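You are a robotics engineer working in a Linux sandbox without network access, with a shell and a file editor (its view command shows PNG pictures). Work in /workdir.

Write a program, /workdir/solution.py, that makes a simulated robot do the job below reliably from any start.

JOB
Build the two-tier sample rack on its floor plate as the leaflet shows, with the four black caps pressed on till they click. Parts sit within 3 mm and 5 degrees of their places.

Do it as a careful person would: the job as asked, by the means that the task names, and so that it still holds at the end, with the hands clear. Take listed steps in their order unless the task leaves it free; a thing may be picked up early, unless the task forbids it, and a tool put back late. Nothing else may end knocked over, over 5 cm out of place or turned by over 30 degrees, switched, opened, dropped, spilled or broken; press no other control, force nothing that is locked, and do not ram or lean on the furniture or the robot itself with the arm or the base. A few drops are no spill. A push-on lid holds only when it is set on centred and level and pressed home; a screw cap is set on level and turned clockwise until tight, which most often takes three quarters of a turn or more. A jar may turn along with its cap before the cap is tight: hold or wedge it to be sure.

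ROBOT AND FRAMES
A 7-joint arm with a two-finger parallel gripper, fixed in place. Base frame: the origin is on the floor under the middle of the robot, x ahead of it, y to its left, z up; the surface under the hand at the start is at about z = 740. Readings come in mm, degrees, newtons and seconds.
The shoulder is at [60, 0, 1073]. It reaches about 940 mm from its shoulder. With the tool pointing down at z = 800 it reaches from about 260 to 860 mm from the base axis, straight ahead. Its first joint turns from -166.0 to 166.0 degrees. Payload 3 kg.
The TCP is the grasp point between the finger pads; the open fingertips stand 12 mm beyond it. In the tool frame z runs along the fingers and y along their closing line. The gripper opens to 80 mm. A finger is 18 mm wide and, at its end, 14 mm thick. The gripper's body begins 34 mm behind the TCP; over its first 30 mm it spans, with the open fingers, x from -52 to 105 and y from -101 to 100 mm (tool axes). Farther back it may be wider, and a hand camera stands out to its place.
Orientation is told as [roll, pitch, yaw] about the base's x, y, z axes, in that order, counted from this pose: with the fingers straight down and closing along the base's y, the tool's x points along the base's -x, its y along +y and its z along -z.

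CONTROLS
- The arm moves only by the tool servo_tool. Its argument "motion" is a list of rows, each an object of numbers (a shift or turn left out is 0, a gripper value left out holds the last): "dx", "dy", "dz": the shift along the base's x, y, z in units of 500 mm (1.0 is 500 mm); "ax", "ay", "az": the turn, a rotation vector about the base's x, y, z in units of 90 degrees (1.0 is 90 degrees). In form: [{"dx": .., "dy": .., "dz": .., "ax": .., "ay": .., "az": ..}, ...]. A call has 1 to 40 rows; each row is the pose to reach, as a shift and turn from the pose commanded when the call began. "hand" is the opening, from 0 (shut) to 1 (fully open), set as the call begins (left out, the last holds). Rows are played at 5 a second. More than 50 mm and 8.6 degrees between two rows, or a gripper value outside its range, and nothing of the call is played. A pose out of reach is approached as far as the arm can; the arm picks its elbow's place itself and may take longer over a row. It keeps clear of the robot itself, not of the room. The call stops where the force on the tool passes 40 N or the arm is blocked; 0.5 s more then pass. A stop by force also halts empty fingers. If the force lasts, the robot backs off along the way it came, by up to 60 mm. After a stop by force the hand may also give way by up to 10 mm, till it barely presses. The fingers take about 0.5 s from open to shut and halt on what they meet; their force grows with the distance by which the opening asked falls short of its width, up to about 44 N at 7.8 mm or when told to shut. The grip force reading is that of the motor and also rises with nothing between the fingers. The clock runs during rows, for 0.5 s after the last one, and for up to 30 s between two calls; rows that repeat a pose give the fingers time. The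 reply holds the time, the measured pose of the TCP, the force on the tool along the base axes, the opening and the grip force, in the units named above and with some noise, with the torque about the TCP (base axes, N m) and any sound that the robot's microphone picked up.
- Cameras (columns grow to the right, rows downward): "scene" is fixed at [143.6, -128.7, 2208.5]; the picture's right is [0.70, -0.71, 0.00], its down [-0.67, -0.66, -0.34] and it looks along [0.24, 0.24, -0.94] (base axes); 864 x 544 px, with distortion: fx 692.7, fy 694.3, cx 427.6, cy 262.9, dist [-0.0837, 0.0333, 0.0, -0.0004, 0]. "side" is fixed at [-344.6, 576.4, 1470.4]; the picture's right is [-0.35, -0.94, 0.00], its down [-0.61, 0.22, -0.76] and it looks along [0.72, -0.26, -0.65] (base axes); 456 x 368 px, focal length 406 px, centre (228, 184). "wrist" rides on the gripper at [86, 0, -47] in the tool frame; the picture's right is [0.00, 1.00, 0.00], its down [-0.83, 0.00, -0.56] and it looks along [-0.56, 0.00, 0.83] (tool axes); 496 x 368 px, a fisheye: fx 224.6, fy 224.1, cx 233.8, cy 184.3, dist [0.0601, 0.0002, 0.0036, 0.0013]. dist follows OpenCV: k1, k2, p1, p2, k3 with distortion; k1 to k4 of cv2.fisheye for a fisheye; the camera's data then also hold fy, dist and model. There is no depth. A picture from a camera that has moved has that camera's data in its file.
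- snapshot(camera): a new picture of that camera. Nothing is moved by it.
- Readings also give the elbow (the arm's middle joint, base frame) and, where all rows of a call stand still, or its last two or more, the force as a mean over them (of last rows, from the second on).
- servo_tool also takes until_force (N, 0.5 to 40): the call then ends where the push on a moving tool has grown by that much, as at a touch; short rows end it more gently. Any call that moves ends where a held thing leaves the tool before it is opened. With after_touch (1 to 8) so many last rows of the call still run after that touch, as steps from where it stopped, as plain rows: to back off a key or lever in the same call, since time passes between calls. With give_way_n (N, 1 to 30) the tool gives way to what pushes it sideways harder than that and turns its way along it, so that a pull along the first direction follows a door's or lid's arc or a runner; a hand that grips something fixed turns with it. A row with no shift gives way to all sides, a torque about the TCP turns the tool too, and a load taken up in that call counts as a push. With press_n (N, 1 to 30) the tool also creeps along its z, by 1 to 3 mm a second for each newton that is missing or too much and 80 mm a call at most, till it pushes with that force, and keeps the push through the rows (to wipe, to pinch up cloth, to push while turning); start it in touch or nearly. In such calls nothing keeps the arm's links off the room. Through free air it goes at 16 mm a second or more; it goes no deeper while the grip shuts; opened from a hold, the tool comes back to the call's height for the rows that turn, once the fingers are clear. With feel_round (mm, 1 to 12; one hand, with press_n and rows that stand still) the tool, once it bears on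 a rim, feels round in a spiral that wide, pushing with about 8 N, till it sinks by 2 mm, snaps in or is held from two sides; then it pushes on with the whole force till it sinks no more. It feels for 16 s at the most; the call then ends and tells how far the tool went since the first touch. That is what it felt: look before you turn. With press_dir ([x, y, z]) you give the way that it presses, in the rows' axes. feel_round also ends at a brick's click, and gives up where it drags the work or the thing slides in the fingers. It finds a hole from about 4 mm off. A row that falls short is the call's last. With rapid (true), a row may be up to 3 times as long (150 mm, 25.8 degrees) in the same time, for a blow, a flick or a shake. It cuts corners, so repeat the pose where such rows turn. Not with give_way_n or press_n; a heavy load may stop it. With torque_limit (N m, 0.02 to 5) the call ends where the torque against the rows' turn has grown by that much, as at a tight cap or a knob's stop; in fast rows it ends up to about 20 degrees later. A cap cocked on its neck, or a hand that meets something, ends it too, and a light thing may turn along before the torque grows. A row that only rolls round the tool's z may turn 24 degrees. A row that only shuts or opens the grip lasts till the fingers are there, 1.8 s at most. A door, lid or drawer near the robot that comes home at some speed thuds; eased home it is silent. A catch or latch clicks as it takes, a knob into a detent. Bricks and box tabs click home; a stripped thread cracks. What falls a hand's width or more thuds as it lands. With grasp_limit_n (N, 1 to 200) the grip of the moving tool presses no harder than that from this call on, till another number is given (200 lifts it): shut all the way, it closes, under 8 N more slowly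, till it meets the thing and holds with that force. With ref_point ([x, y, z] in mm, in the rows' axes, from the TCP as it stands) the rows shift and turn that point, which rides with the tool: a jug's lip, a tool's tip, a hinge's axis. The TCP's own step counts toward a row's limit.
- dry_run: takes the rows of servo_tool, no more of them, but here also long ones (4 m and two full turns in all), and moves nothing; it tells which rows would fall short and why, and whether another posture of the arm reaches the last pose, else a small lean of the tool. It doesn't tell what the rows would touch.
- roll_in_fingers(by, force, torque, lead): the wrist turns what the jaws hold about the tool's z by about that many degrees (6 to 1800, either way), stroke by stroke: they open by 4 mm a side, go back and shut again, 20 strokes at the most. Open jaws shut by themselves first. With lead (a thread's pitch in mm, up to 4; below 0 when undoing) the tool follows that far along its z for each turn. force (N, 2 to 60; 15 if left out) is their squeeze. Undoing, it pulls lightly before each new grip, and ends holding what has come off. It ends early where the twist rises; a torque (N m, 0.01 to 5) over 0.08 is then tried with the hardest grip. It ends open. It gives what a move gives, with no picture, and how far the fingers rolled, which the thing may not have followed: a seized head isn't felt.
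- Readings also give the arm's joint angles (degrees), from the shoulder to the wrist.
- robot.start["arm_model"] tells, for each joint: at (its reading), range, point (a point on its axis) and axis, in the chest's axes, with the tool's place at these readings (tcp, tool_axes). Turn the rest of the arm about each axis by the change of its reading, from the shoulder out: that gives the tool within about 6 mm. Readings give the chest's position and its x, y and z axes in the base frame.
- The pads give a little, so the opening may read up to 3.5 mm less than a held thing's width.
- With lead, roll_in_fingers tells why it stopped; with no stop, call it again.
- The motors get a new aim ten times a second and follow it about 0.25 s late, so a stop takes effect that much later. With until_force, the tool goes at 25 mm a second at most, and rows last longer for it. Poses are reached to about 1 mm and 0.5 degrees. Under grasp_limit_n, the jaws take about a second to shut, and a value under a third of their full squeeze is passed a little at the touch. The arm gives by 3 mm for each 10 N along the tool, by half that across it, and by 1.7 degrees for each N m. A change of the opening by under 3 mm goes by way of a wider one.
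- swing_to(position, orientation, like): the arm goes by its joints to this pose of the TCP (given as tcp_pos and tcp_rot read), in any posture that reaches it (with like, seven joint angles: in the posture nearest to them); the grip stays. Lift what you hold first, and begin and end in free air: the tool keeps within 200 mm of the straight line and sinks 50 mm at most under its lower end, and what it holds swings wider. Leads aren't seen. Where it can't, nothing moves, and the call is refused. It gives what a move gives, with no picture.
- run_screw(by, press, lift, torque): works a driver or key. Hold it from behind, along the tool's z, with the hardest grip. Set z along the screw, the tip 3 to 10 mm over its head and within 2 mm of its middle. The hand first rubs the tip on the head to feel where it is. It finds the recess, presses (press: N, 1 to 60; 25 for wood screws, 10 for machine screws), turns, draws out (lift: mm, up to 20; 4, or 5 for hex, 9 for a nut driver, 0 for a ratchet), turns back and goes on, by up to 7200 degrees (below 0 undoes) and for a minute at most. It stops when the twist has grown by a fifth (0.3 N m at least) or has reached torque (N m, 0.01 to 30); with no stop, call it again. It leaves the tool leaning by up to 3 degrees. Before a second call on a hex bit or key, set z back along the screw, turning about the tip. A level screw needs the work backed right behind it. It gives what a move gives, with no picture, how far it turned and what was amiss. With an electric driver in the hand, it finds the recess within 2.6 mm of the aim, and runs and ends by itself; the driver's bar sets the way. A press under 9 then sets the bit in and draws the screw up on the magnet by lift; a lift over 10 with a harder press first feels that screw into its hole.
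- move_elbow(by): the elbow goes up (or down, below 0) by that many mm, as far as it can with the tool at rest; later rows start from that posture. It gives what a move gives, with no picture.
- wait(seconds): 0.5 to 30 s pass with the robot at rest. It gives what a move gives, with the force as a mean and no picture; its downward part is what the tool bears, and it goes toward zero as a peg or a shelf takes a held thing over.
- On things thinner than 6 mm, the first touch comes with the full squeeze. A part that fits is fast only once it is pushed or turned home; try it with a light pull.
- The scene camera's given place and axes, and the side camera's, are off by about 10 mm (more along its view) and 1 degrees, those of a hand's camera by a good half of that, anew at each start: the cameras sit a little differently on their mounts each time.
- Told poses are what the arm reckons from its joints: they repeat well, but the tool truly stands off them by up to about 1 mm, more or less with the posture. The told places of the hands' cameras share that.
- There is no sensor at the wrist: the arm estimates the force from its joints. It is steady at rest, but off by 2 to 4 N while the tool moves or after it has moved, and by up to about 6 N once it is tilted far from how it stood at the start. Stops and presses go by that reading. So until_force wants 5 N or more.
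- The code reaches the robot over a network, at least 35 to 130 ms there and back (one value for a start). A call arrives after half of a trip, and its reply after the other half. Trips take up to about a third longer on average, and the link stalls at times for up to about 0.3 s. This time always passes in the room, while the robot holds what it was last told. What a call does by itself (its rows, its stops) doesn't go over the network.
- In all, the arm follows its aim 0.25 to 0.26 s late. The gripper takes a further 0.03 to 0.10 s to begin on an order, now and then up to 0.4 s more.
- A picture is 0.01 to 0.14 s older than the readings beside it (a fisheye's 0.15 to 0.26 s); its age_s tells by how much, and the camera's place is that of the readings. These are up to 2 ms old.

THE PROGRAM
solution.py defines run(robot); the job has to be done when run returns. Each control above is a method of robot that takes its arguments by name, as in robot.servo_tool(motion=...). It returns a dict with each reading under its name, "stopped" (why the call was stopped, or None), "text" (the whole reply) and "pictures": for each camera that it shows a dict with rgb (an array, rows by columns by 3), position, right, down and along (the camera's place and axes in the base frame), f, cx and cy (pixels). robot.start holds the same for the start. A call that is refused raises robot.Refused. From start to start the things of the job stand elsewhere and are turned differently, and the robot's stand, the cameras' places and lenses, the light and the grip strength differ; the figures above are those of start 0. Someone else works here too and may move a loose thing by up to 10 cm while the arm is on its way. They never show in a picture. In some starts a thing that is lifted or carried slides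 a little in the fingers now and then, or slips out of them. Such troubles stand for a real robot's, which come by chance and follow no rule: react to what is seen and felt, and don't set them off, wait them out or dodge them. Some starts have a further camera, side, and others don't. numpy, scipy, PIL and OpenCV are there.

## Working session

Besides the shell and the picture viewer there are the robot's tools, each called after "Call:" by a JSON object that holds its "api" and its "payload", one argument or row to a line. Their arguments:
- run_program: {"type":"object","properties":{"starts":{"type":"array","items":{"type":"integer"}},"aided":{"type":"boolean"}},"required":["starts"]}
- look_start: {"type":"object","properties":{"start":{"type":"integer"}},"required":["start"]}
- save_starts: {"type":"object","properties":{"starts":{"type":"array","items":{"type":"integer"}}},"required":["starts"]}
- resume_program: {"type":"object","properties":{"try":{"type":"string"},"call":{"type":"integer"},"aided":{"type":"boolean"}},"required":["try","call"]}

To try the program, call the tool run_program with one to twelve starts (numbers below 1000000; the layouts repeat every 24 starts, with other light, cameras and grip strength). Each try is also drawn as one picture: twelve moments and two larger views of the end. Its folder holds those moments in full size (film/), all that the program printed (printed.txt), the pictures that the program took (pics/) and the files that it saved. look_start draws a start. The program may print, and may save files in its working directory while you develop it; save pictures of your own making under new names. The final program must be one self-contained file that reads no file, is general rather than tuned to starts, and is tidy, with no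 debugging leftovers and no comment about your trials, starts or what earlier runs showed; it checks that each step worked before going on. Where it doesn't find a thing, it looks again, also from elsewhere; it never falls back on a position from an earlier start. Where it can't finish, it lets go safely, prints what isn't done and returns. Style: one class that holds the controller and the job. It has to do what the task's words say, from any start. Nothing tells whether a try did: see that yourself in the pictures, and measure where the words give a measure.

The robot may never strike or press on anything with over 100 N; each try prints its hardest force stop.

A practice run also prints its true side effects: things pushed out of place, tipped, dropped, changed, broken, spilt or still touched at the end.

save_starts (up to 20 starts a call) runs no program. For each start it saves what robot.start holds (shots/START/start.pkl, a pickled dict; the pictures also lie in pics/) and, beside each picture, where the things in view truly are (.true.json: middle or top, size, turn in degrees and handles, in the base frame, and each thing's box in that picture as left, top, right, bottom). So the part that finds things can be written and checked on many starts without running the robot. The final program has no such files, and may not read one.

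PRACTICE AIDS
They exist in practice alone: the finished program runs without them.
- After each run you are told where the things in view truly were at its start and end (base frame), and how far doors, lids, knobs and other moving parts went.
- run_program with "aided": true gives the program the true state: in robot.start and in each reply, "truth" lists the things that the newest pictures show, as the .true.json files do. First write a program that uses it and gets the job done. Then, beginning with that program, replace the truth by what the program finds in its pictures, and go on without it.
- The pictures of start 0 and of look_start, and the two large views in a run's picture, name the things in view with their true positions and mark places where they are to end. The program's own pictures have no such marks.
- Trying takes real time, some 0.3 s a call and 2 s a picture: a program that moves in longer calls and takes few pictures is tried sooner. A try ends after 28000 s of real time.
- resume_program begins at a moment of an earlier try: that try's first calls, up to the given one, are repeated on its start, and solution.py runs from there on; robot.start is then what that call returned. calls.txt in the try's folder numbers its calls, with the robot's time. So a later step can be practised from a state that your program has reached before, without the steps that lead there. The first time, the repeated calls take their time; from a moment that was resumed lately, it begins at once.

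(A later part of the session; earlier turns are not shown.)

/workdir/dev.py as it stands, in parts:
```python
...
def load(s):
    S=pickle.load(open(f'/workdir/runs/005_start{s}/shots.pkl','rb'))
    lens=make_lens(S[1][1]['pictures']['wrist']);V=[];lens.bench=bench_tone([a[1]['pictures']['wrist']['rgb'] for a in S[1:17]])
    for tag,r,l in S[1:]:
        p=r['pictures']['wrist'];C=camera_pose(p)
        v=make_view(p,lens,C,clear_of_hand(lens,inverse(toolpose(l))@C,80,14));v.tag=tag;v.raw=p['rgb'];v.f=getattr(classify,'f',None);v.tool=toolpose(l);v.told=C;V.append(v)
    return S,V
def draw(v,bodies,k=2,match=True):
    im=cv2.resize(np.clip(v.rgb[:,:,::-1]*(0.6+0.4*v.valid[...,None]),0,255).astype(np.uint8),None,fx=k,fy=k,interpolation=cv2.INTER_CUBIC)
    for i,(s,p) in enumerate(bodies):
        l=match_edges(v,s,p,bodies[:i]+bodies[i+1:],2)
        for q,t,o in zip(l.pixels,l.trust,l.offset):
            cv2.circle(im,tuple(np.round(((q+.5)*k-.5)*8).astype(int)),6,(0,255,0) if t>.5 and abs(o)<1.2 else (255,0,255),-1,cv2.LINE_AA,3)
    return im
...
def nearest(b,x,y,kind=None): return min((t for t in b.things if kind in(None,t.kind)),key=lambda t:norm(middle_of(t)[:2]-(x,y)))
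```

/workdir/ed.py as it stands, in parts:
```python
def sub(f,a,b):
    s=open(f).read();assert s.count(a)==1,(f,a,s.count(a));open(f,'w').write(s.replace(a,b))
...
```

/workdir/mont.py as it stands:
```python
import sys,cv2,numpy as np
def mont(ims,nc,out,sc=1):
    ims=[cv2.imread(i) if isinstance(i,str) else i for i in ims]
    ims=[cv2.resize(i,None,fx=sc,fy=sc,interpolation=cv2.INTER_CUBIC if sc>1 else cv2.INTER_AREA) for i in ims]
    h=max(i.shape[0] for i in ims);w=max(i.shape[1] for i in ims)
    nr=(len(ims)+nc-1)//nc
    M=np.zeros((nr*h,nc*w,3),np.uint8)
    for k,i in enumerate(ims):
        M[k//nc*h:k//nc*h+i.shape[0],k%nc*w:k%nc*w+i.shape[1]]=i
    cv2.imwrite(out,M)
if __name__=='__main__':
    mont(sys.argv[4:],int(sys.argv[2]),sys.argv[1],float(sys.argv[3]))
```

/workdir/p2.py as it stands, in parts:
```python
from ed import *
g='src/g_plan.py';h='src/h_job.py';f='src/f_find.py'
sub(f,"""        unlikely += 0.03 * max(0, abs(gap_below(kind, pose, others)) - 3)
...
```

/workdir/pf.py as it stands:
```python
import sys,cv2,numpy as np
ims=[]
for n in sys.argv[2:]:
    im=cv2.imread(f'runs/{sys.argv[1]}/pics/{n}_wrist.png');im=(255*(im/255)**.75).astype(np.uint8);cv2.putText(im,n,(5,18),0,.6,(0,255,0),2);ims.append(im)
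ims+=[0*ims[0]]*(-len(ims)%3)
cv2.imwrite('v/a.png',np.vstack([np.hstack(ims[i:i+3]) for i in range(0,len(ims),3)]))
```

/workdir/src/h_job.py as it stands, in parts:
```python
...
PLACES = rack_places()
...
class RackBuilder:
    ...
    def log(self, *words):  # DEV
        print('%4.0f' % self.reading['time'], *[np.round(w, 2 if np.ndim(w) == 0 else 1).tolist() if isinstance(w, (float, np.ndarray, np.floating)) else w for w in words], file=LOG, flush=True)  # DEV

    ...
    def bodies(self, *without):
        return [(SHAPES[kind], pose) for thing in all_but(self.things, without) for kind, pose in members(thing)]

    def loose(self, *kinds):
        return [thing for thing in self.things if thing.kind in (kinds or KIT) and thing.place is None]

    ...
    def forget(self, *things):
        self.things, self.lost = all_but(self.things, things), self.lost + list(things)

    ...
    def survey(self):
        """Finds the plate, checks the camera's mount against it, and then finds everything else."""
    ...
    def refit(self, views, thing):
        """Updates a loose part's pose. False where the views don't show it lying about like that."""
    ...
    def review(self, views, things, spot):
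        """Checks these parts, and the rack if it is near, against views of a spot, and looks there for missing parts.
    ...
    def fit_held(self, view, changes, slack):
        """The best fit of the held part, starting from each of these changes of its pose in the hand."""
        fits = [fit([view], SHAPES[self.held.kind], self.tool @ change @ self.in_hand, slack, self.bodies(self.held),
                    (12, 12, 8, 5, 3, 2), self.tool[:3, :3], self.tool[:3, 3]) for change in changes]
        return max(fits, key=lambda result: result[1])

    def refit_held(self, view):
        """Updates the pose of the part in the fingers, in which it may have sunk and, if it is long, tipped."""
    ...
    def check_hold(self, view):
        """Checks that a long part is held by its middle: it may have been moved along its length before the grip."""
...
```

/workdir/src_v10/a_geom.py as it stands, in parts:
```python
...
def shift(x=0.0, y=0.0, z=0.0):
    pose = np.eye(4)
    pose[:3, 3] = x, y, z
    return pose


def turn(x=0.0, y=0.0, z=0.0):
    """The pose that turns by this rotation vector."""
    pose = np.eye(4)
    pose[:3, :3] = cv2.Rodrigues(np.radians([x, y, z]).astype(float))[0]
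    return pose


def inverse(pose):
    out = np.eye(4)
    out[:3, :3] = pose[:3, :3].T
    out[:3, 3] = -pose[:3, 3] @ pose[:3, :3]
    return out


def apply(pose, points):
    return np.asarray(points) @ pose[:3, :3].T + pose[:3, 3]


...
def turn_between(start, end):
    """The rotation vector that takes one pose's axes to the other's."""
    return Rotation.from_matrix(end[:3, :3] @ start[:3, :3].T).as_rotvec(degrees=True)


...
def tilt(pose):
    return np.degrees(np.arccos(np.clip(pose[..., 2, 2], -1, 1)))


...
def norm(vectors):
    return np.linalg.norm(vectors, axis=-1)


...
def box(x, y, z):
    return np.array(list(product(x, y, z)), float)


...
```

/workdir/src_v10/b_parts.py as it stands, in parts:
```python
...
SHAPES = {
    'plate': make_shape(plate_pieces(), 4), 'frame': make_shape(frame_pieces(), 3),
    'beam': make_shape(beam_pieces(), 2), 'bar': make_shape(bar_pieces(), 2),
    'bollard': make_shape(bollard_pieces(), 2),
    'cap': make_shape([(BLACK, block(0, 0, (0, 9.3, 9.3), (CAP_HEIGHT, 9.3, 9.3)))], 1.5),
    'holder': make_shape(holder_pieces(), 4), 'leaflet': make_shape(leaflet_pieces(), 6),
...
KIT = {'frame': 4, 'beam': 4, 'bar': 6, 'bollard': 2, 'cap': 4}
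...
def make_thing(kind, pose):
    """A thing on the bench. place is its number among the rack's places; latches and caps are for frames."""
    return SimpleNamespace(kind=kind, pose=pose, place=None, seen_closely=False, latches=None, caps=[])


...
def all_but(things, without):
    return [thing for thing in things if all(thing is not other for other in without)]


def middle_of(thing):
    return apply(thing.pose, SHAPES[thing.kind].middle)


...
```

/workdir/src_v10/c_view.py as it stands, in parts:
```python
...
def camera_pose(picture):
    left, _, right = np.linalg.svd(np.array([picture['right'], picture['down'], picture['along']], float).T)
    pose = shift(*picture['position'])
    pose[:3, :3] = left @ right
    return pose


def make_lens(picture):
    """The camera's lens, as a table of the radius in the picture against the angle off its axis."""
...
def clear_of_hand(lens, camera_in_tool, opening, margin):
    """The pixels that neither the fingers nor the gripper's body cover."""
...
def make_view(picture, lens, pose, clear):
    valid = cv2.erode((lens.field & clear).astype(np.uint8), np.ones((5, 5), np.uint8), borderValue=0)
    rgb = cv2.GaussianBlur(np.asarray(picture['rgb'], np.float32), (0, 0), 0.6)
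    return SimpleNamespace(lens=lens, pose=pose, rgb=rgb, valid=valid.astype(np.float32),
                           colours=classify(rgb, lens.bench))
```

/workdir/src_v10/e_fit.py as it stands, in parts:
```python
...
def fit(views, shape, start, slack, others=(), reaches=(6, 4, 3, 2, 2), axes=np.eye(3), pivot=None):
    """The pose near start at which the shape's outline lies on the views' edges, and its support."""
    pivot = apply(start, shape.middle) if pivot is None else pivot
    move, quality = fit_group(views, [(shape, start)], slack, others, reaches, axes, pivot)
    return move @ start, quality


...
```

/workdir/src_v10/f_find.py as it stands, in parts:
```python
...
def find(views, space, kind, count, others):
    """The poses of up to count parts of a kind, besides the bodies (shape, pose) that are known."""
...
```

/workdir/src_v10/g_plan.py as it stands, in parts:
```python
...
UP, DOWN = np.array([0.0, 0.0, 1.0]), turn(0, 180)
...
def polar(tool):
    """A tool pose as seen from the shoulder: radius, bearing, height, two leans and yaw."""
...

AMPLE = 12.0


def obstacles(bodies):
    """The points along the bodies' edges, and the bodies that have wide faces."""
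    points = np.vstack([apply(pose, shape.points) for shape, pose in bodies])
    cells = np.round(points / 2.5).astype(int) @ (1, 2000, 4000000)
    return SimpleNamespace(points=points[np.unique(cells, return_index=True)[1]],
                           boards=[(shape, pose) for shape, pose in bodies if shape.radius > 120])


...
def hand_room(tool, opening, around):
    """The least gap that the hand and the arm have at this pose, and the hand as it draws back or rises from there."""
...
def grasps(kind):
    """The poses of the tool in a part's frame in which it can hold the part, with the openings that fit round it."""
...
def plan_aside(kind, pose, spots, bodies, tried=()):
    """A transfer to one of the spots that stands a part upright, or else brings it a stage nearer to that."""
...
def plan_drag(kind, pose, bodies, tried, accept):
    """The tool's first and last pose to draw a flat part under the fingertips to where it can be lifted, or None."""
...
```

View /workdir/v/a.png

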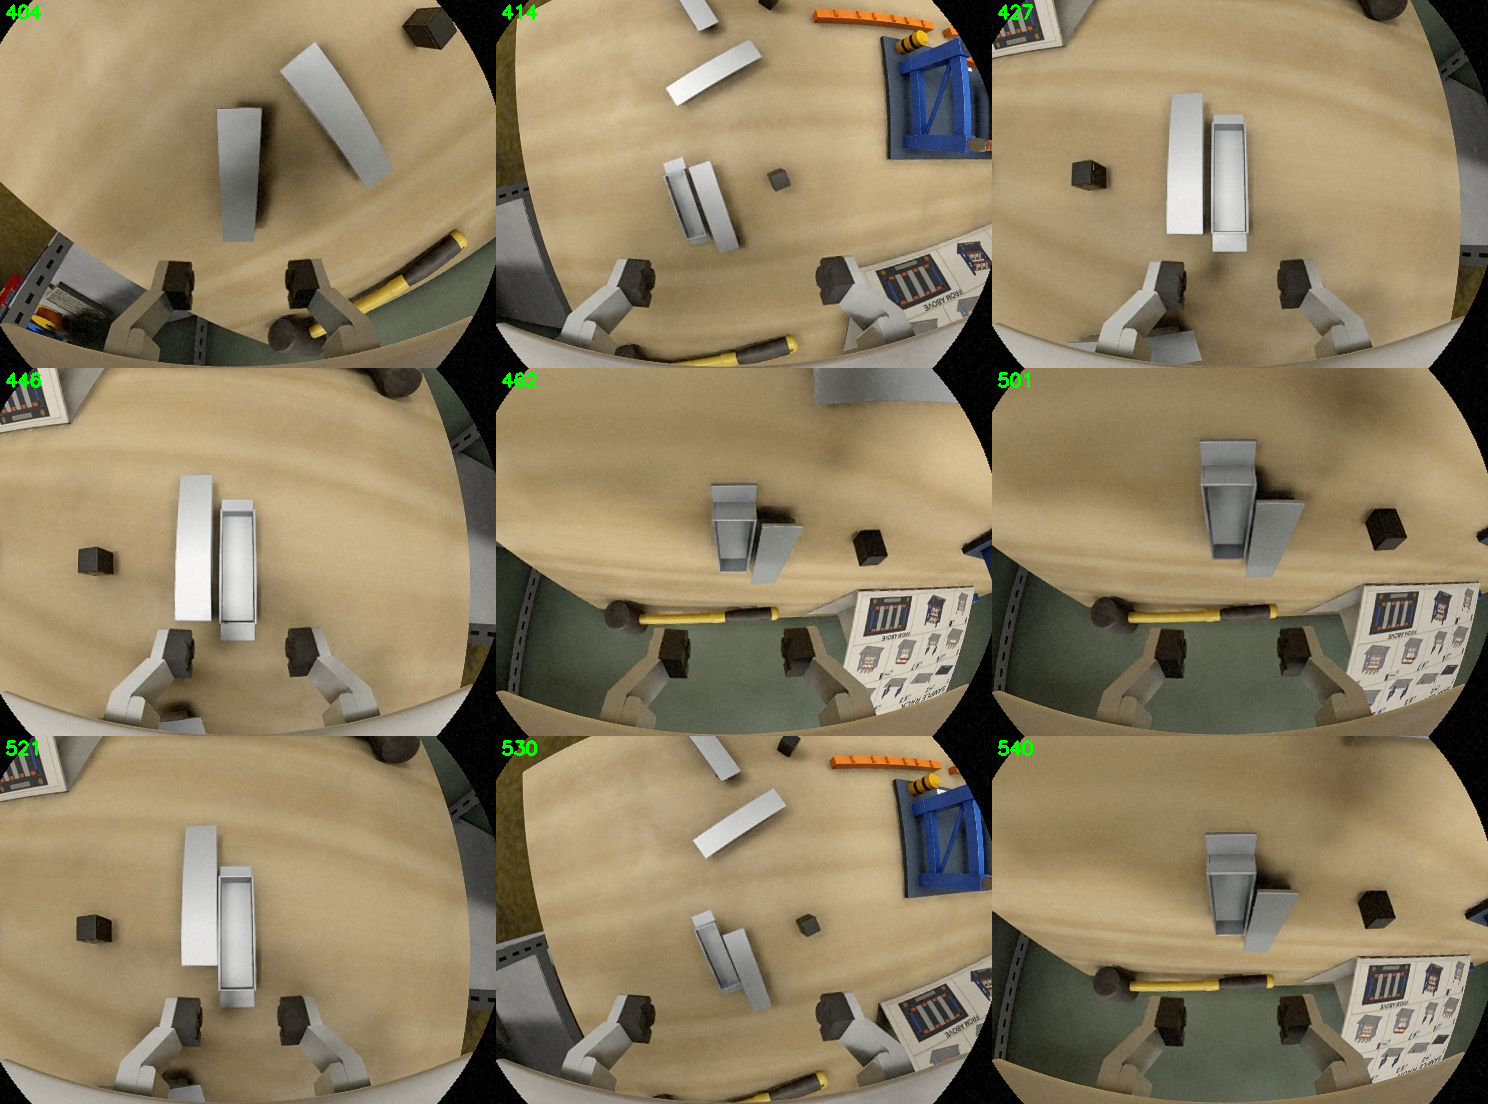

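```bash
cd /workdir; cat > fin.py <<'E'
# replay helpers for runs of the final build (pics only)
from dev import *
import dev,json,os
dev.LOG=sys.stdout
def pic(run,n):
    d=json.load(open(f'/workdir/runs/{run}/pics/{n:03d}_wrist.json'));d['rgb']=cv2.imread(f'/workdir/runs/{run}/pics/{n:03d}_wrist.png')[:,:,::-1].copy();return d
def nums(run): return sorted(int(os.path.basename(f).split('_')[0]) for f in glob.glob(f'/workdir/runs/{run}/pics/*_wrist.json'))
class Replay(RackBuilder):
    def __init__(s,run):
        s.run=run;s.queue=nums(run)[1:];p=pic(run,0);s.lens,s.mount=make_lens(p),np.eye(4)
        s.camera=shift(86,0,-47);s.camera[:3,:3]=DOWN[:3,:3].T@camera_pose(p)[:3,:3]
        s.camera[:3,:3]=camera_pose(dict(right=[0,1,0],down=[-.83,0,-.56],along=[-.56,0,.83],position=[0,0,0]))[:3,:3]
        s.things, s.lost = [], [make_thing(kind, np.eye(4)) for kind in Counter(KIT).elements()]
        s.plate=s.holder=s.bench=s.clutter=s.held=None;s.tried=[];s.rounds=0;s.reading={'time':0,'width':80}
        P={'wrist':p}
        for c in('scene','side'):
            f=f'/workdir/runs/{run}/pics/000_{c}'
            if os.path.exists(f+'.json'): P[c]={**json.load(open(f+'.json')),'rgb':cv2.imread(f+'.png')[:,:,::-1].copy()}
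        s.robot=SimpleNamespace(start={'pictures':P})
    def view(s,n,margin=5,width=80):
        p=pic(s.run,n);v=make_view(p,s.lens,camera_pose(p)@s.mount,clear_of_hand(s.lens,s.camera@s.mount,width,margin));v.raw=p['rgb'];return v
    def look_from(s,poses,margin=5): return [s.view(s.queue.pop(0),margin) for _ in poses]
def surveyed(run):
    f=f'/tmp/{run}.pkl';b=Replay(run)
    if os.path.exists(f): b.__dict__.update(pickle.load(open(f,'rb')))
    else: b.survey();pickle.dump({k:v for k,v in b.__dict__.items() if k!='robot'},open(f,'wb'))
    return b
E
cat runs/042_start1034/pics/404_wrist.json; cat > t55.py <<'E'
from fin import *
b=surveyed('042_start1034')
for t in b.loose('bar'): print(middle_of(t),tilt(t.pose))
A=nearest(b,821,119,'bar');b.forget(A)
for ns in [(412,414,416,419,422),(433,435,437,440,442),(451,453,455,457,460),(468,471,473,476,479),(488,490,492,495,498),(507,509,511,514,517),(528,530,532,535,538)]:
    V=[b.view(n) for n in ns];spot=np.array([760,150,750.]);find.log.clear()
    near=[t for t in b.loose('bar') if norm((middle_of(t)-spot)[:2])<100]
    b.review(V,near,spot);print(find.log)
    print([(middle_of(t).round().tolist(),round(float(tilt(t.pose)))) for t in b.loose('bar')])
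E
time python3 t55.py
```

```text
{"position": [734.8, 108.0, 881.9], "right": [-0.1196, 0.9929, 0.0001], "down": [0.8202, 0.0987, 0.5635], "along": [0.5595, 0.0675, -0.8261], "f": 224.6, "cx": 233.8, "cy": 184.3, "fy": 224.1, "dist": [0.0601, 0.0002, 0.0036, 0.0013], "model": "fisheye", "age_s": 0.229}   0 mount [-2.1, -1.4, -3.7] [0.2, -0.0, 0.4] plate [416.5, 384.4, 740.0] -49.84 q 0.94
   0 found bollard [255.2, 785.2, 746.0] 32.94 rack 302.3
   0 missing {}
[570.5  193.52 748.  ] 3.6612856189910895e-05
[634.72  88.7  748.  ] 4.0416962687399985e-05
[570.09  -1.45 748.  ] 7.917571076845593e-06
[682.68 312.21 748.  ] 6.645189644898708e-05
[765.86 182.35 748.  ] 3.09721026371867e-05
[820.48 118.09 748.  ] 9.88314448090898e-06
   0 found bar [779.4, 155.9, 756.0] 180.0 rack 306.72
   0 missing {}
[('bar', [0.82], [779.0, 156.0, 756.0])]
[([571.0, 194.0, 748.0], 0), ([635.0, 89.0, 748.0], 0), ([570.0, -1.0, 748.0], 0), ([683.0, 312.0, 748.0], 0), ([761.0, 186.0, 748.0], 0), ([779.0, 156.0, 748.0], 180)]
   0 missing {}
[]
[([571.0, 194.0, 748.0], 0), ([635.0, 89.0, 748.0], 0), ([570.0, -1.0, 748.0], 0), ([683.0, 312.0, 748.0], 0), ([763.0, 188.0, 748.0], 0), ([779.0, 156.0, 748.0], 180)]
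   0 missing {}
[]
[([571.0, 194.0, 748.0], 0), ([635.0, 89.0, 748.0], 0), ([570.0, -1.0, 748.0], 0), ([683.0, 312.0, 748.0], 0), ([767.0, 191.0, 748.0], 0), ([780.0, 156.0, 748.0], 180)]
   0 missing {}
[]
[([571.0, 194.0, 748.0], 0), ([635.0, 89.0, 748.0], 0), ([570.0, -1.0, 748.0], 0), ([683.0, 312.0, 748.0], 0), ([769.0, 192.0, 748.0], 0), ([780.0, 156.0, 748.0], 180)]
   0 missing {}
[]
[([571.0, 194.0, 748.0], 0), ([635.0, 89.0, 748.0], 0), ([570.0, -1.0, 748.0], 0), ([683.0, 312.0, 748.0], 0), ([773.0, 195.0, 748.0], 0), ([780.0, 156.0, 748.0], 180)]
   0 missing {}
[]
[([571.0, 194.0, 748.0], 0), ([635.0, 89.0, 748.0], 0), ([570.0, -1.0, 748.0], 0), ([683.0, 312.0, 748.0], 0), ([776.0, 197.0, 748.0], 0), ([780.0, 155.0, 748.0], 180)]
   0 missing {}
[]
[([571.0, 194.0, 748.0], 0), ([635.0, 89.0, 748.0], 0), ([570.0, -1.0, 748.0], 0), ([683.0, 312.0, 748.0], 0), ([777.0, 197.0, 748.0], 0), ([781.0, 155.0, 748.0], 180)]
real	1m31.688s
user	1m43.691s
sys	0m1.072s
```

```bash
cd /workdir; cat > t56.py <<'E'
from fin import *
print({k:len(grasps(k)) for k in KIT})
if os.path.exists('/tmp/s56.pkl'):
    b=Replay('042_start1034');b.__dict__.update(pickle.load(open('/tmp/s56.pkl','rb')))
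else:
    b=surveyed('042_start1034')
    A=nearest(b,821,119,'bar');b.forget(A)
    V=[b.view(n) for n in (412,414,416,419,422)];spot=np.array([760,150,750.])
    b.review(V,[t for t in b.loose('bar') if norm((middle_of(t)-spot)[:2])<100],spot)
    pickle.dump({k:v for k,v in b.__dict__.items() if k!='robot'},open('/tmp/s56.pkl','wb'))
for xy in (779,156),(761,186):
    t=nearest(b,*xy,'bar');t0=time.time();p=b.plan_aside(t)
    print(xy,p and (polar(p.tool),p.grasp.pose[:3,3],p.opening,p.cost,hand_room(p.tool,p.opening,obstacles(b.bodies(t)))),time.time()-t0)
    t0=time.time();p=b.plan_drag(t);print('  drag',p and (polar(p[0]),(p[1]-p[0])[:3,3]),time.time()-t0)
E
python3 t56.py; python3 - <<'E'
from ed import *
sub('src/g_plan.py','''AMPLE = 12.0
''','''AMPLE = 12.0
# Points on a bar's top and underside, as a finger would fit between its edges.
BAR_COVER = np.vstack([box((-4.5, 4.5), range(-54, 55, 4), [16]), box((-4.5, 4.5), range(-40, 41, 4), [0])])
''')
sub('src/g_plan.py','''    points = np.vstack([apply(pose, shape.points) for shape, pose in bodies])
''','''    points = np.vstack([apply(pose, shape.points) for shape, pose in bodies]
                       + [apply(pose, BAR_COVER) for shape, pose in bodies if shape is SHAPES['bar']])
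''')
E
python3 t56.py
```

```text
{'frame': 2340, 'beam': 1632, 'bar': 3771, 'bollard': 1412, 'cap': 946}
   0 found bar [779.4, 155.9, 756.0] 180.0 rack 306.72
   0 missing {}
(779, 156) (array([ 729.86,   11.78,  758.49,   30.44,  -33.14, -137.44]), array([ 0.  ,  8.49, -2.49]), 44, np.float64(11.535886963486622), np.float64(2.131577215943935)) 0.3244922161102295
  drag (array([736.13,  12.23, 768.  ,   0.  ,  -0.  ,  90.  ]), array([ 21.65, -12.5 ,   0.  ])) 5.911538362503052
(761, 186) (array([713.99,  14.08, 754.5 ,  -0.  ,  -0.  ,  41.17]), array([ 0. , 15. , 14.5]), 44, np.float64(1.9586892300814747), np.float64(2.068779816086476)) 0.7944726943969727
  drag (array([725.35,  14.86, 768.  ,   0.  ,  -0.  ,  30.  ]), array([-21.65,  12.5 ,   0.  ])) 4.068288564682007
{'frame': 2340, 'beam': 1632, 'bar': 3766, 'bollard': 1412, 'cap': 946}
(779, 156) None 2.204475164413452
  drag (array([736.13,  12.23, 768.  ,   0.  ,  -0.  ,  90.  ]), array([ 21.65, -12.5 ,   0.  ])) 4.630430221557617
(761, 186) (array([760.18,  17.06, 760.5 ,  -0.  ,  -0.  ,  38.2 ]), array([  0. , -45. ,  20.5]), 44, np.float64(2.696596721956511), np.float64(5.800349614377524)) 0.6873602867126465
  drag (array([725.35,  14.86, 768.  ,   0.  ,  -0.  ,  30.  ]), array([-21.65,  12.5 ,   0.  ])) 3.0265135765075684
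```

```bash
cd /workdir; cat > sheet.py <<'E'
import sys,cv2,glob,numpy as np,os
run=sys.argv[1];a,b=int(sys.argv[2]),int(sys.argv[3]);ims=[]
for f in sorted(glob.glob(f'runs/{run}/pics/*_wrist.png'),key=lambda f:int(os.path.basename(f).split('_')[0])):
    n=int(os.path.basename(f).split('_')[0])
    if a<=n<=b:
        im=cv2.resize(cv2.imread(f),(212,157),interpolation=cv2.INTER_AREA);cv2.putText(im,str(n),(3,13),0,.45,(0,255,0),1);ims.append(im)
ims+=[0*ims[0]]*(-len(ims)%8)
cv2.imwrite('v/a.png',np.vstack([np.hstack(ims[i:i+8]) for i in range(0,len(ims),8)]))
E
python3 sheet.py 042_start1033 250 560
```

```text
(no output)
```

View /workdir/v/a.png

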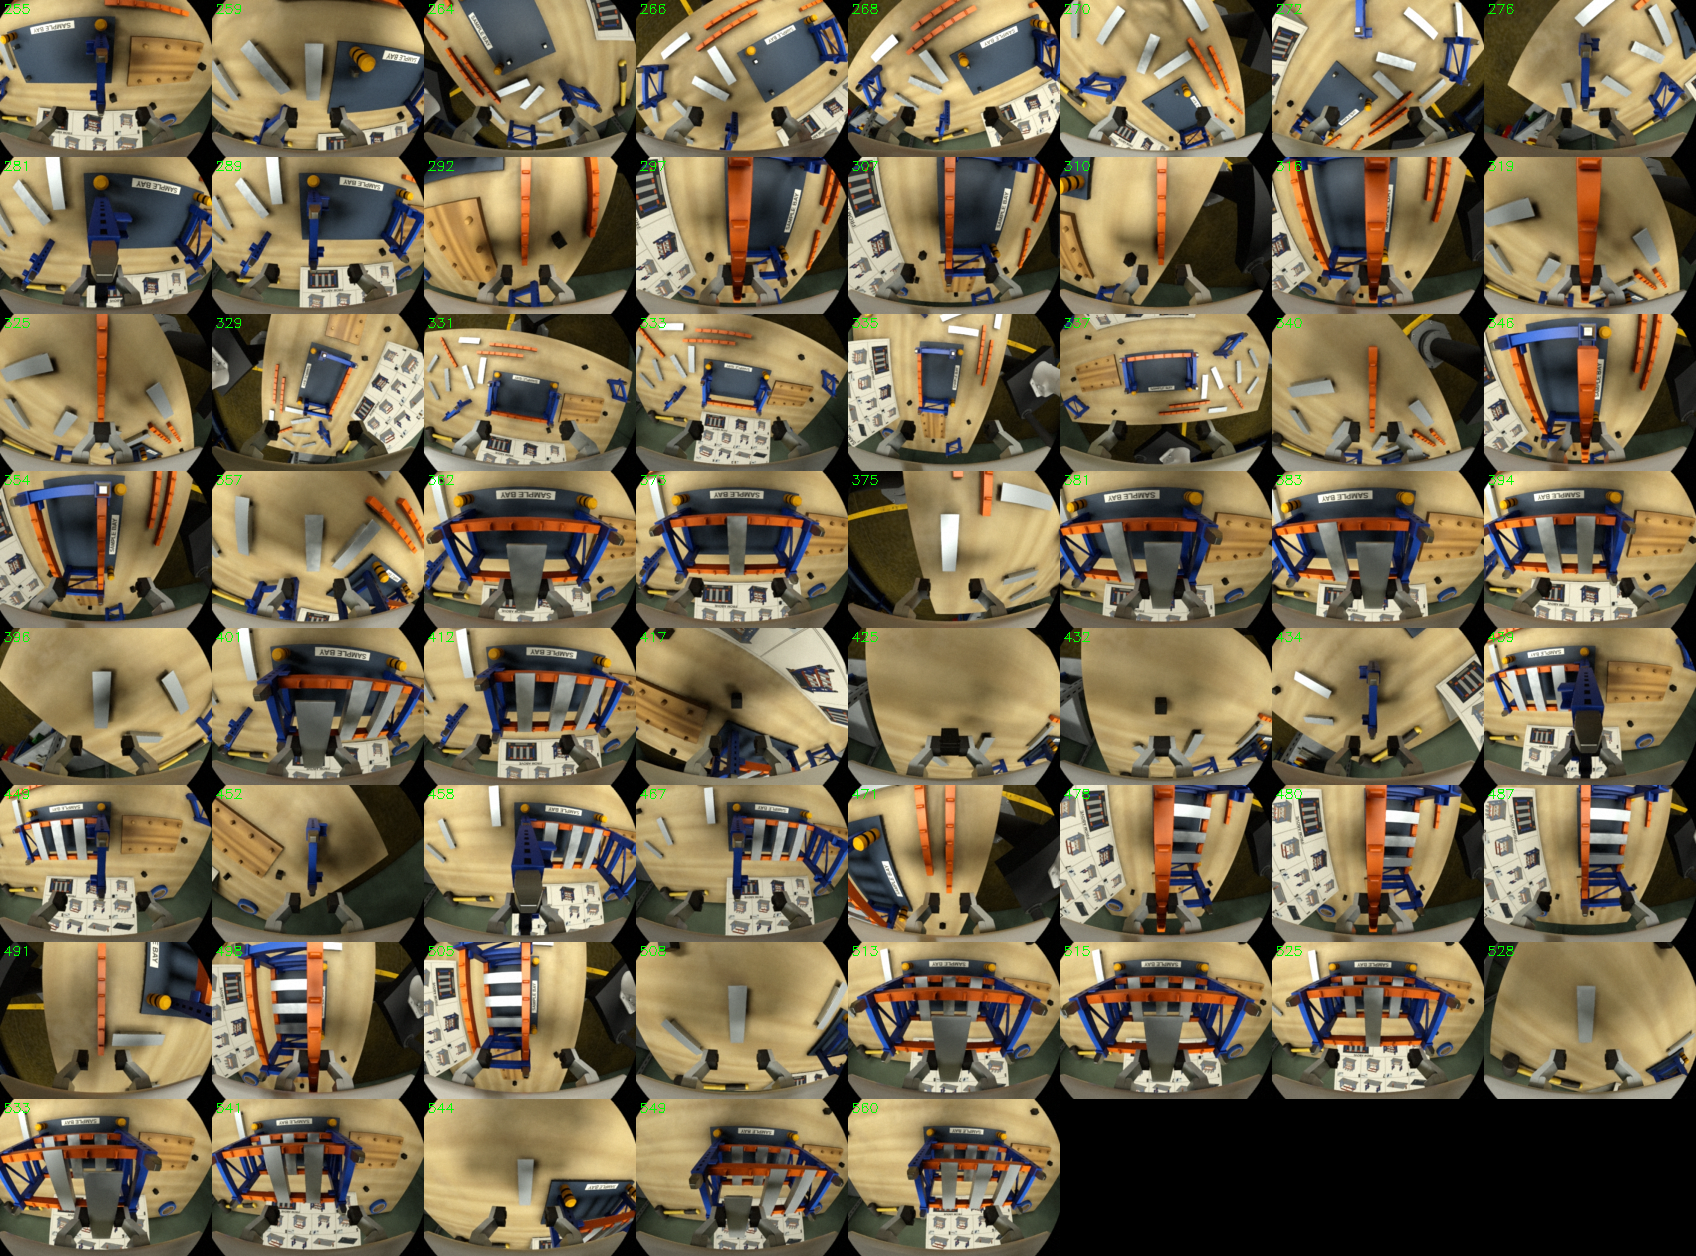

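```bash
cd /workdir; cat > t57.py <<'E'
from fin import *
b=surveyed('042_start1033')
def tool(n): return camera_pose(pic(b.run,n))@inverse(b.camera)
t=nearest(b,129,401,'beam');v=b.view(310,5,30);b.refit([v],t);rel=inverse(tool(310))@t.pose;print('before',rel[:3,3])
ims=[draw(v,[(SHAPES['beam'],t.pose)],1)]
rel=shift(0,-rel[1,3],-80)@rel;rel[0,3]=round(rel[0,3]/20)*20
for n in 316,319,325:
    v=b.view(n,2,12 if n<325 else 0);T=tool(n)@shift(0,0,70*(n==325));res=[]
    for dx in range(-90,91,10):
        p,q=fit([v],SHAPES['beam'],T@shift(dx)@rel,(3,.3,3,.05,1,.3),[],(12,12,8,5,3,2),T[:3,:3],T[:3,3]);res.append((round(q,2),dx,(inverse(T)@p)[:3,3].round(1).tolist(),turn_between(T@rel,p).round(1).tolist(),p))
    print(n,'exp',res[9][:4],'best',[r[:4] for r in sorted(res,key=lambda r:-r[0])[:3]])
    ims.append(draw(v,[(SHAPES['beam'],max(res,key=lambda r:r[0])[4])],1))
cv2.imwrite('v/a.png',np.vstack([np.hstack(ims[:2]),np.hstack(ims[2:])]))
E
python3 t57.py
```

```text
   0 mount [-2.0, 0.9, -6.4] [-0.4, -0.0, -0.2] plate [382.1, 453.0, 740.0] -44.93 q 0.84
   0 missing {'cap': 1}
   0 refit beam None [129.1, 401.5, 740.0] by 0.14 q 0.95
before [21.22 -0.13 95.66]
316 exp (np.float64(0.92), 0, [18.8, 0.0, 15.1], [0.4, 0.4, -0.3]) best [(np.float64(0.92), 0, [18.8, 0.0, 15.1], [0.4, 0.4, -0.3]), (np.float64(0.9), -10, [10.7, -0.0, 16.0], [-0.2, -0.2, -0.3]), (np.float64(0.89), 10, [26.9, 0.1, 14.3], [1.0, 1.1, -0.2])]
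319 exp (np.float64(0.94), 0, [17.9, 0.0, 15.6], [0.2, 0.0, -0.2]) best [(np.float64(0.94), -10, [10.8, 0.0, 16.4], [-0.5, 0.0, -0.2]), (np.float64(0.94), 0, [17.9, 0.0, 15.6], [0.2, 0.0, -0.2]), (np.float64(0.93), -20, [3.2, 0.0, 17.4], [-1.2, 0.0, -0.2])]
325 exp (np.float64(0.92), 0, [20.2, -0.2, 15.7], [-0.4, 0.0, -0.2]) best [(np.float64(0.92), 0, [20.2, -0.2, 15.7], [-0.4, 0.0, -0.2]), (np.float64(0.92), 10, [30.2, -0.2, 15.7], [-0.3, 0.0, -0.2]), (np.float64(0.92), 20, [40.2, -0.1, 15.6], [-0.3, 0.0, -0.2])]
```

```bash
cd /workdir; python3 pf.py 042_start1033 297 310 316 319 325 346; cat runs/042_start1033/printed.txt; python3 - <<'E'
from fin import *
b=Replay('042_start1033')
for n in 292,297,310,316,319,325,340,346: T=camera_pose(pic(b.run,n))@inverse(b.camera);print(n,T[:3,3],polar(T))
E
```

```text
Setback: the fingers did not get round a bar.
Setback: a beam is held off its middle.
The rack is built.
292 [130.04 537.   835.84] [541.55  82.57 835.84   0.21  -0.32  54.56]
297 [408.92 509.36 897.71] [617.41  55.59 897.71   0.21  -0.4   79.89]
310 [110.34 410.26 835.78] [413.34  83.   835.78   0.23  -0.31  70.56]
316 [339.18 438.1  897.2 ] [519.5   57.49 897.2   -0.02  -0.07  77.74]
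319 [557.88  83.84 815.91] [504.89   9.56 815.91   0.63  -0.31  80.36]
325 [558.13  82.94 825.46] [504.99   9.45 825.46   1.3   -0.1   80.6 ]
340 [557.42  34.68 841.41] [498.63   3.99 841.41   0.49   0.25  86.18]
346 [368.34 410.65 903.37] [513.53  53.1  903.37   0.47  -0.32  81.71]
```

View /workdir/v/a.png

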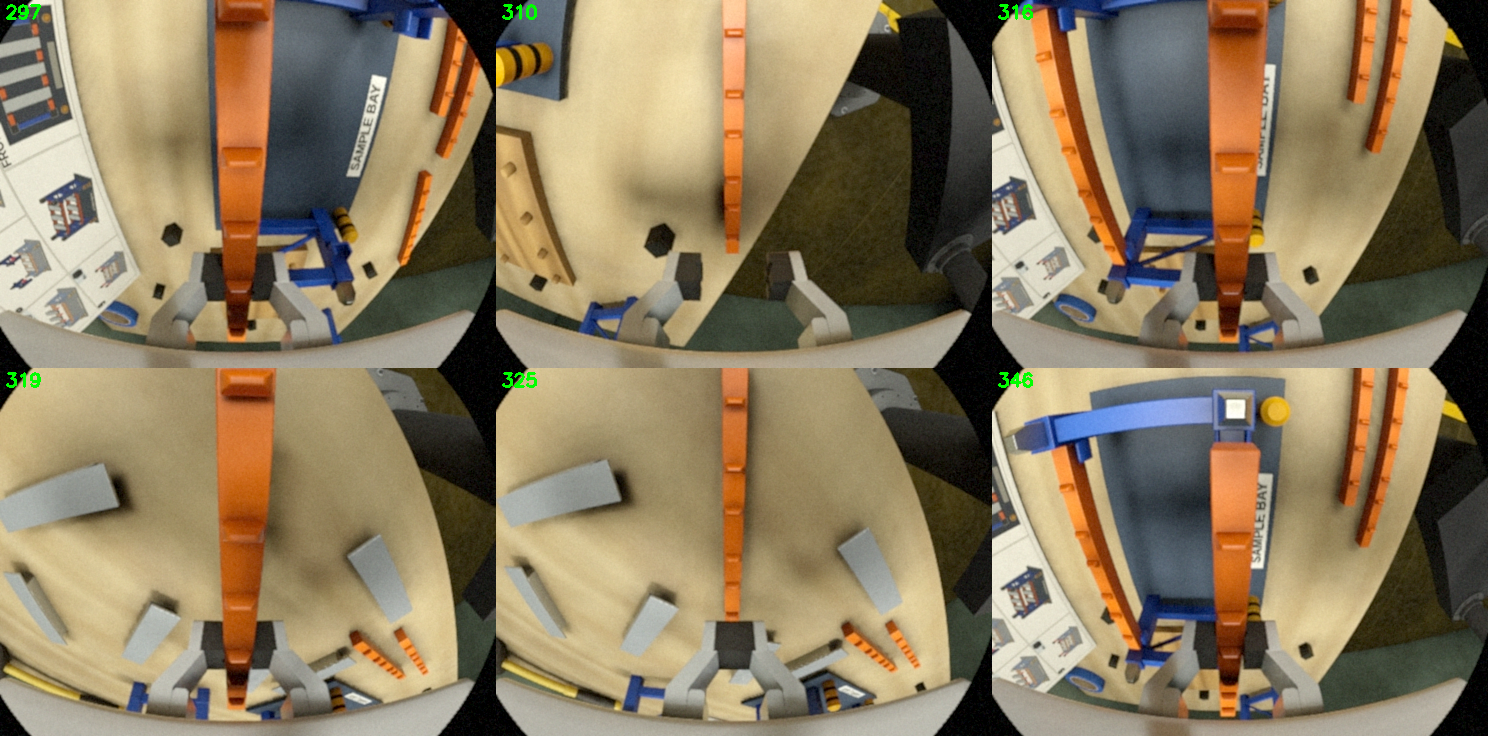

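```bash
cd /workdir; cat >> fin.py <<'E'
def at(b,n,width=80):
    T=camera_pose(pic(b.run,n))@inverse(b.camera)
    b.reading={'time':n,'width':width,'tcp_pos':T[:3,3],'tcp_rot':Rotation.from_matrix((T@DOWN)[:3,:3]).as_euler('xyz',degrees=True)};return T
def prebuild(b,k):
    for i in range(k):
        t=b.loose(PLACES[i][0])[0];t.pose=b.plate.pose@PLACES[i][1];t.place=i
E
cat > t57.py <<'E'
from fin import *
b=surveyed('042_start1033')
t=nearest(b,129,401,'beam');b.things=all_but(b.things,[t])+[t];prebuild(b,5)
for n in 297,316,319:
  for z in 15,:
   for x in 20,:
    for yaw in 0,180:
      T=at(b,n,11.8);v=b.view(n,2,11.8);b.held=t;b.grasp=SimpleNamespace(exact=True);b.in_hand=shift(x,0,z)@DOWN@turn(0,0,yaw);t.pose=T@b.in_hand
      b.refit_held(v);print('   ',b.fit_held(v,[np.eye(4)],(3, 0.3, 3, 0.05, 1, 0.3))[1])
      try: b.check_hold(v)
      except RuntimeError as e: print(e,b.in_hand[:3,3])
E
python3 t57.py; awk '{printf "%s:%s:%s ",$1,$2,substr($4,1,2)}' runs/042_start1033/calls.txt | tr ' ' '\n' | grep -n sn | sed -n 50,75p | tr '\n' ' '; ls runs/042_start1033/pics/*wrist.png | grep -n '31[0-9]_'
```

```text
 297 in hand by [0.0, -0.1, 0.3] [-0.0, -0.2, -0.0] q 0.94
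    0.9402697437844245
 297 in hand by [0.0, -0.1, 0.3] [-0.0, -0.2, -0.0] q 0.94
    0.9402697437844291
 316 in hand by [-0.0, -0.1, -0.1] [-0.0, -0.4, 0.2] q 0.9
    0.9114083830146249
 316 in hand by [-0.0, -0.1, -0.1] [-0.0, -0.4, 0.2] q 0.9
    0.9114083830146333
 319 in hand by [-0.0, -0.1, 0.4] [-0.0, -0.2, 0.1] q 0.93
    0.9336726595047045
 319 in hand by [-0.0, -0.1, 0.4] [-0.0, -0.2, 0.1] q 0.93
    0.9336726595046931
227:227:472.9:sn 232:232:483.7:sn 234:234:487.0:sn 236:236:488.9:sn 238:238:492.3:sn 240:240:495.6:sn 243:243:507.3:sn 248:248:517.6:sn 256:256:530.8:sn 258:258:537.5:sn 263:263:547.9:sn 273:273:564.8:sn 275:275:570.7:sn 281:281:581.6:sn 284:284:587.0:sn 290:290:597.2:sn 293:293:602.6:sn 295:295:605.9:sn 297:297:607.9:sn 299:299:611.2:sn 301:301:614.5:sn 304:304:624.0:sn 309:309:634.7:sn 317:317:649.2:sn 320:320:656.8:sn 325:325:666.9:sn 63:runs/042_start1033/pics/310_wrist.png
64:runs/042_start1033/pics/316_wrist.png
65:runs/042_start1033/pics/319_wrist.png
```

```bash
cd /workdir; cat > t58.py <<'E'
from fin import *
for run in '037_start1009','037_start1006':
    r=rec(run)[0];C=inverse(r['tool'])@camera_pose(r['picture']);print(C.round(4).tolist())
    if run.endswith('9'): CAM=C
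b=surveyed('042_start1033');print(b.camera.round(4).tolist());b.camera=CAM
t=nearest(b,129,401,'beam');b.things=all_but(b.things,[t])+[t];prebuild(b,5)
for n in 316,:
  T=at(b,n,11.8);v=b.view(n,2,11.8)
  for z in 14,14.5,15,15.5,16:
   for x in 19,20,21:
      b.held=t;b.grasp=SimpleNamespace(exact=True);b.in_hand=shift(x,0,z)@DOWN;t.pose=T@b.in_hand
      b.refit_held(v);print('   ',b.fit_held(v,[np.eye(4)],(3, 0.3, 3, 0.05, 1, 0.3))[1])
      try: b.check_hold(v)
      except RuntimeError as e: print(e,b.in_hand[:3,3])
E
python3 t58.py
```

```text
[[-0.0011, -0.827, -0.5622, 85.998], [1.0, -0.0009, -0.0007, -0.1673], [0.0, -0.5622, 0.827, -47.59], [0.0, 0.0, 0.0, 1.0]]
[[-0.0006, -0.827, -0.5623, 86.1411], [1.0, 0.0008, -0.0021, -0.2455], [0.0022, -0.5623, 0.827, -47.4971], [0.0, 0.0, 0.0, 1.0]]
[[0.0, -0.829, -0.5593, 86.0], [1.0, 0.0, 0.0, 0.0], [0.0, -0.5593, 0.829, -47.0], [0.0, 0.0, 0.0, 1.0]]
 316 in hand by [0.0, -0.3, 0.9] [-0.0, 0.2, 0.2] q 0.68
    0.6644155824754705
 316 hold 0.66 0.9 19.95
a beam is held off its middle [-0.89 -0.4  14.94]
 316 in hand by [0.0, -0.3, 0.6] [-0.0, -0.1, 0.2] q 0.69
    0.6749219255594451
 316 hold 0.67 0.9 19.95
a beam is held off its middle [ 0.07 -0.41 14.75]
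 316 in hand by [0.0, -0.4, 1.5] [-0.0, 0.6, 0.2] q 0.7
    0.7462911459998238
 316 hold 0.75 0.89 20.02
 316 in hand by [0.0, -0.3, 0.5] [-0.0, 0.2, 0.2] q 0.68
    0.6650417835188364
 316 hold 0.67 0.9 19.96
a beam is held off its middle [-0.89 -0.4  14.97]
 316 in hand by [0.0, -0.4, 0.8] [-0.0, 0.4, 0.2] q 0.69
    0.7249751176721024
 316 hold 0.72 0.9 10.01
a beam is held off its middle [10.1  -0.38 15.01]
 316 in hand by [0.0, -0.4, 0.9] [-0.0, 0.6, 0.2] q 0.69
    0.7456676929405914
 316 hold 0.75 0.89 10.04
 316 in hand by [0.0, -0.3, 0.1] [-0.0, 0.3, 0.2] q 0.68
    0.6792213552816955
 316 hold 0.68 0.9 19.97
a beam is held off its middle [-0.88 -0.4  15.  ]
 316 in hand by [0.0, -0.4, 0.3] [-0.0, 0.4, 0.2] q 0.69
    0.7265282187545248
 316 hold 0.73 0.9 19.99
a beam is held off its middle [ 0.12 -0.42 15.06]
 316 in hand by [0.0, -0.4, 0.5] [-0.0, 0.7, 0.2] q 0.71
    0.7412643195545008
 316 hold 0.74 0.89 20.03
 316 in hand by [0.0, -0.4, -0.3] [-0.0, 0.4, 0.2] q 0.67
    0.6618369044303811
 316 hold 0.66 0.9 19.99
a beam is held off its middle [-0.86 -0.4  15.08]
 316 in hand by [0.0, -0.4, -0.2] [-0.0, 0.4, 0.2] q 0.69
    0.7400884327249323
 316 hold 0.74 0.9 20.0
a beam is held off its middle [ 0.13 -0.41 15.07]
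 316 in hand by [0.0, -0.3, 0.1] [-0.0, 0.8, 0.2] q 0.72
    0.7454524673696026
 316 hold 0.75 0.89 20.05
 316 in hand by [0.0, -0.4, -0.8] [-0.0, 0.4, 0.2] q 0.68
    0.6765703437247494
 316 hold 0.68 0.9 19.99
a beam is held off its middle [-0.86 -0.4  15.06]
 316 in hand by [0.0, -0.4, -0.5] [-0.0, 0.5, 0.2] q 0.69
    0.7431931653122655
 316 hold 0.74 0.9 10.04
a beam is held off its middle [10.13 -0.37 15.1 ]
 316 in hand by [0.0, -0.3, -0.3] [-0.0, 0.8, 0.2] q 0.73
    0.74698271587078
 316 hold 0.75 0.89 10.09
```

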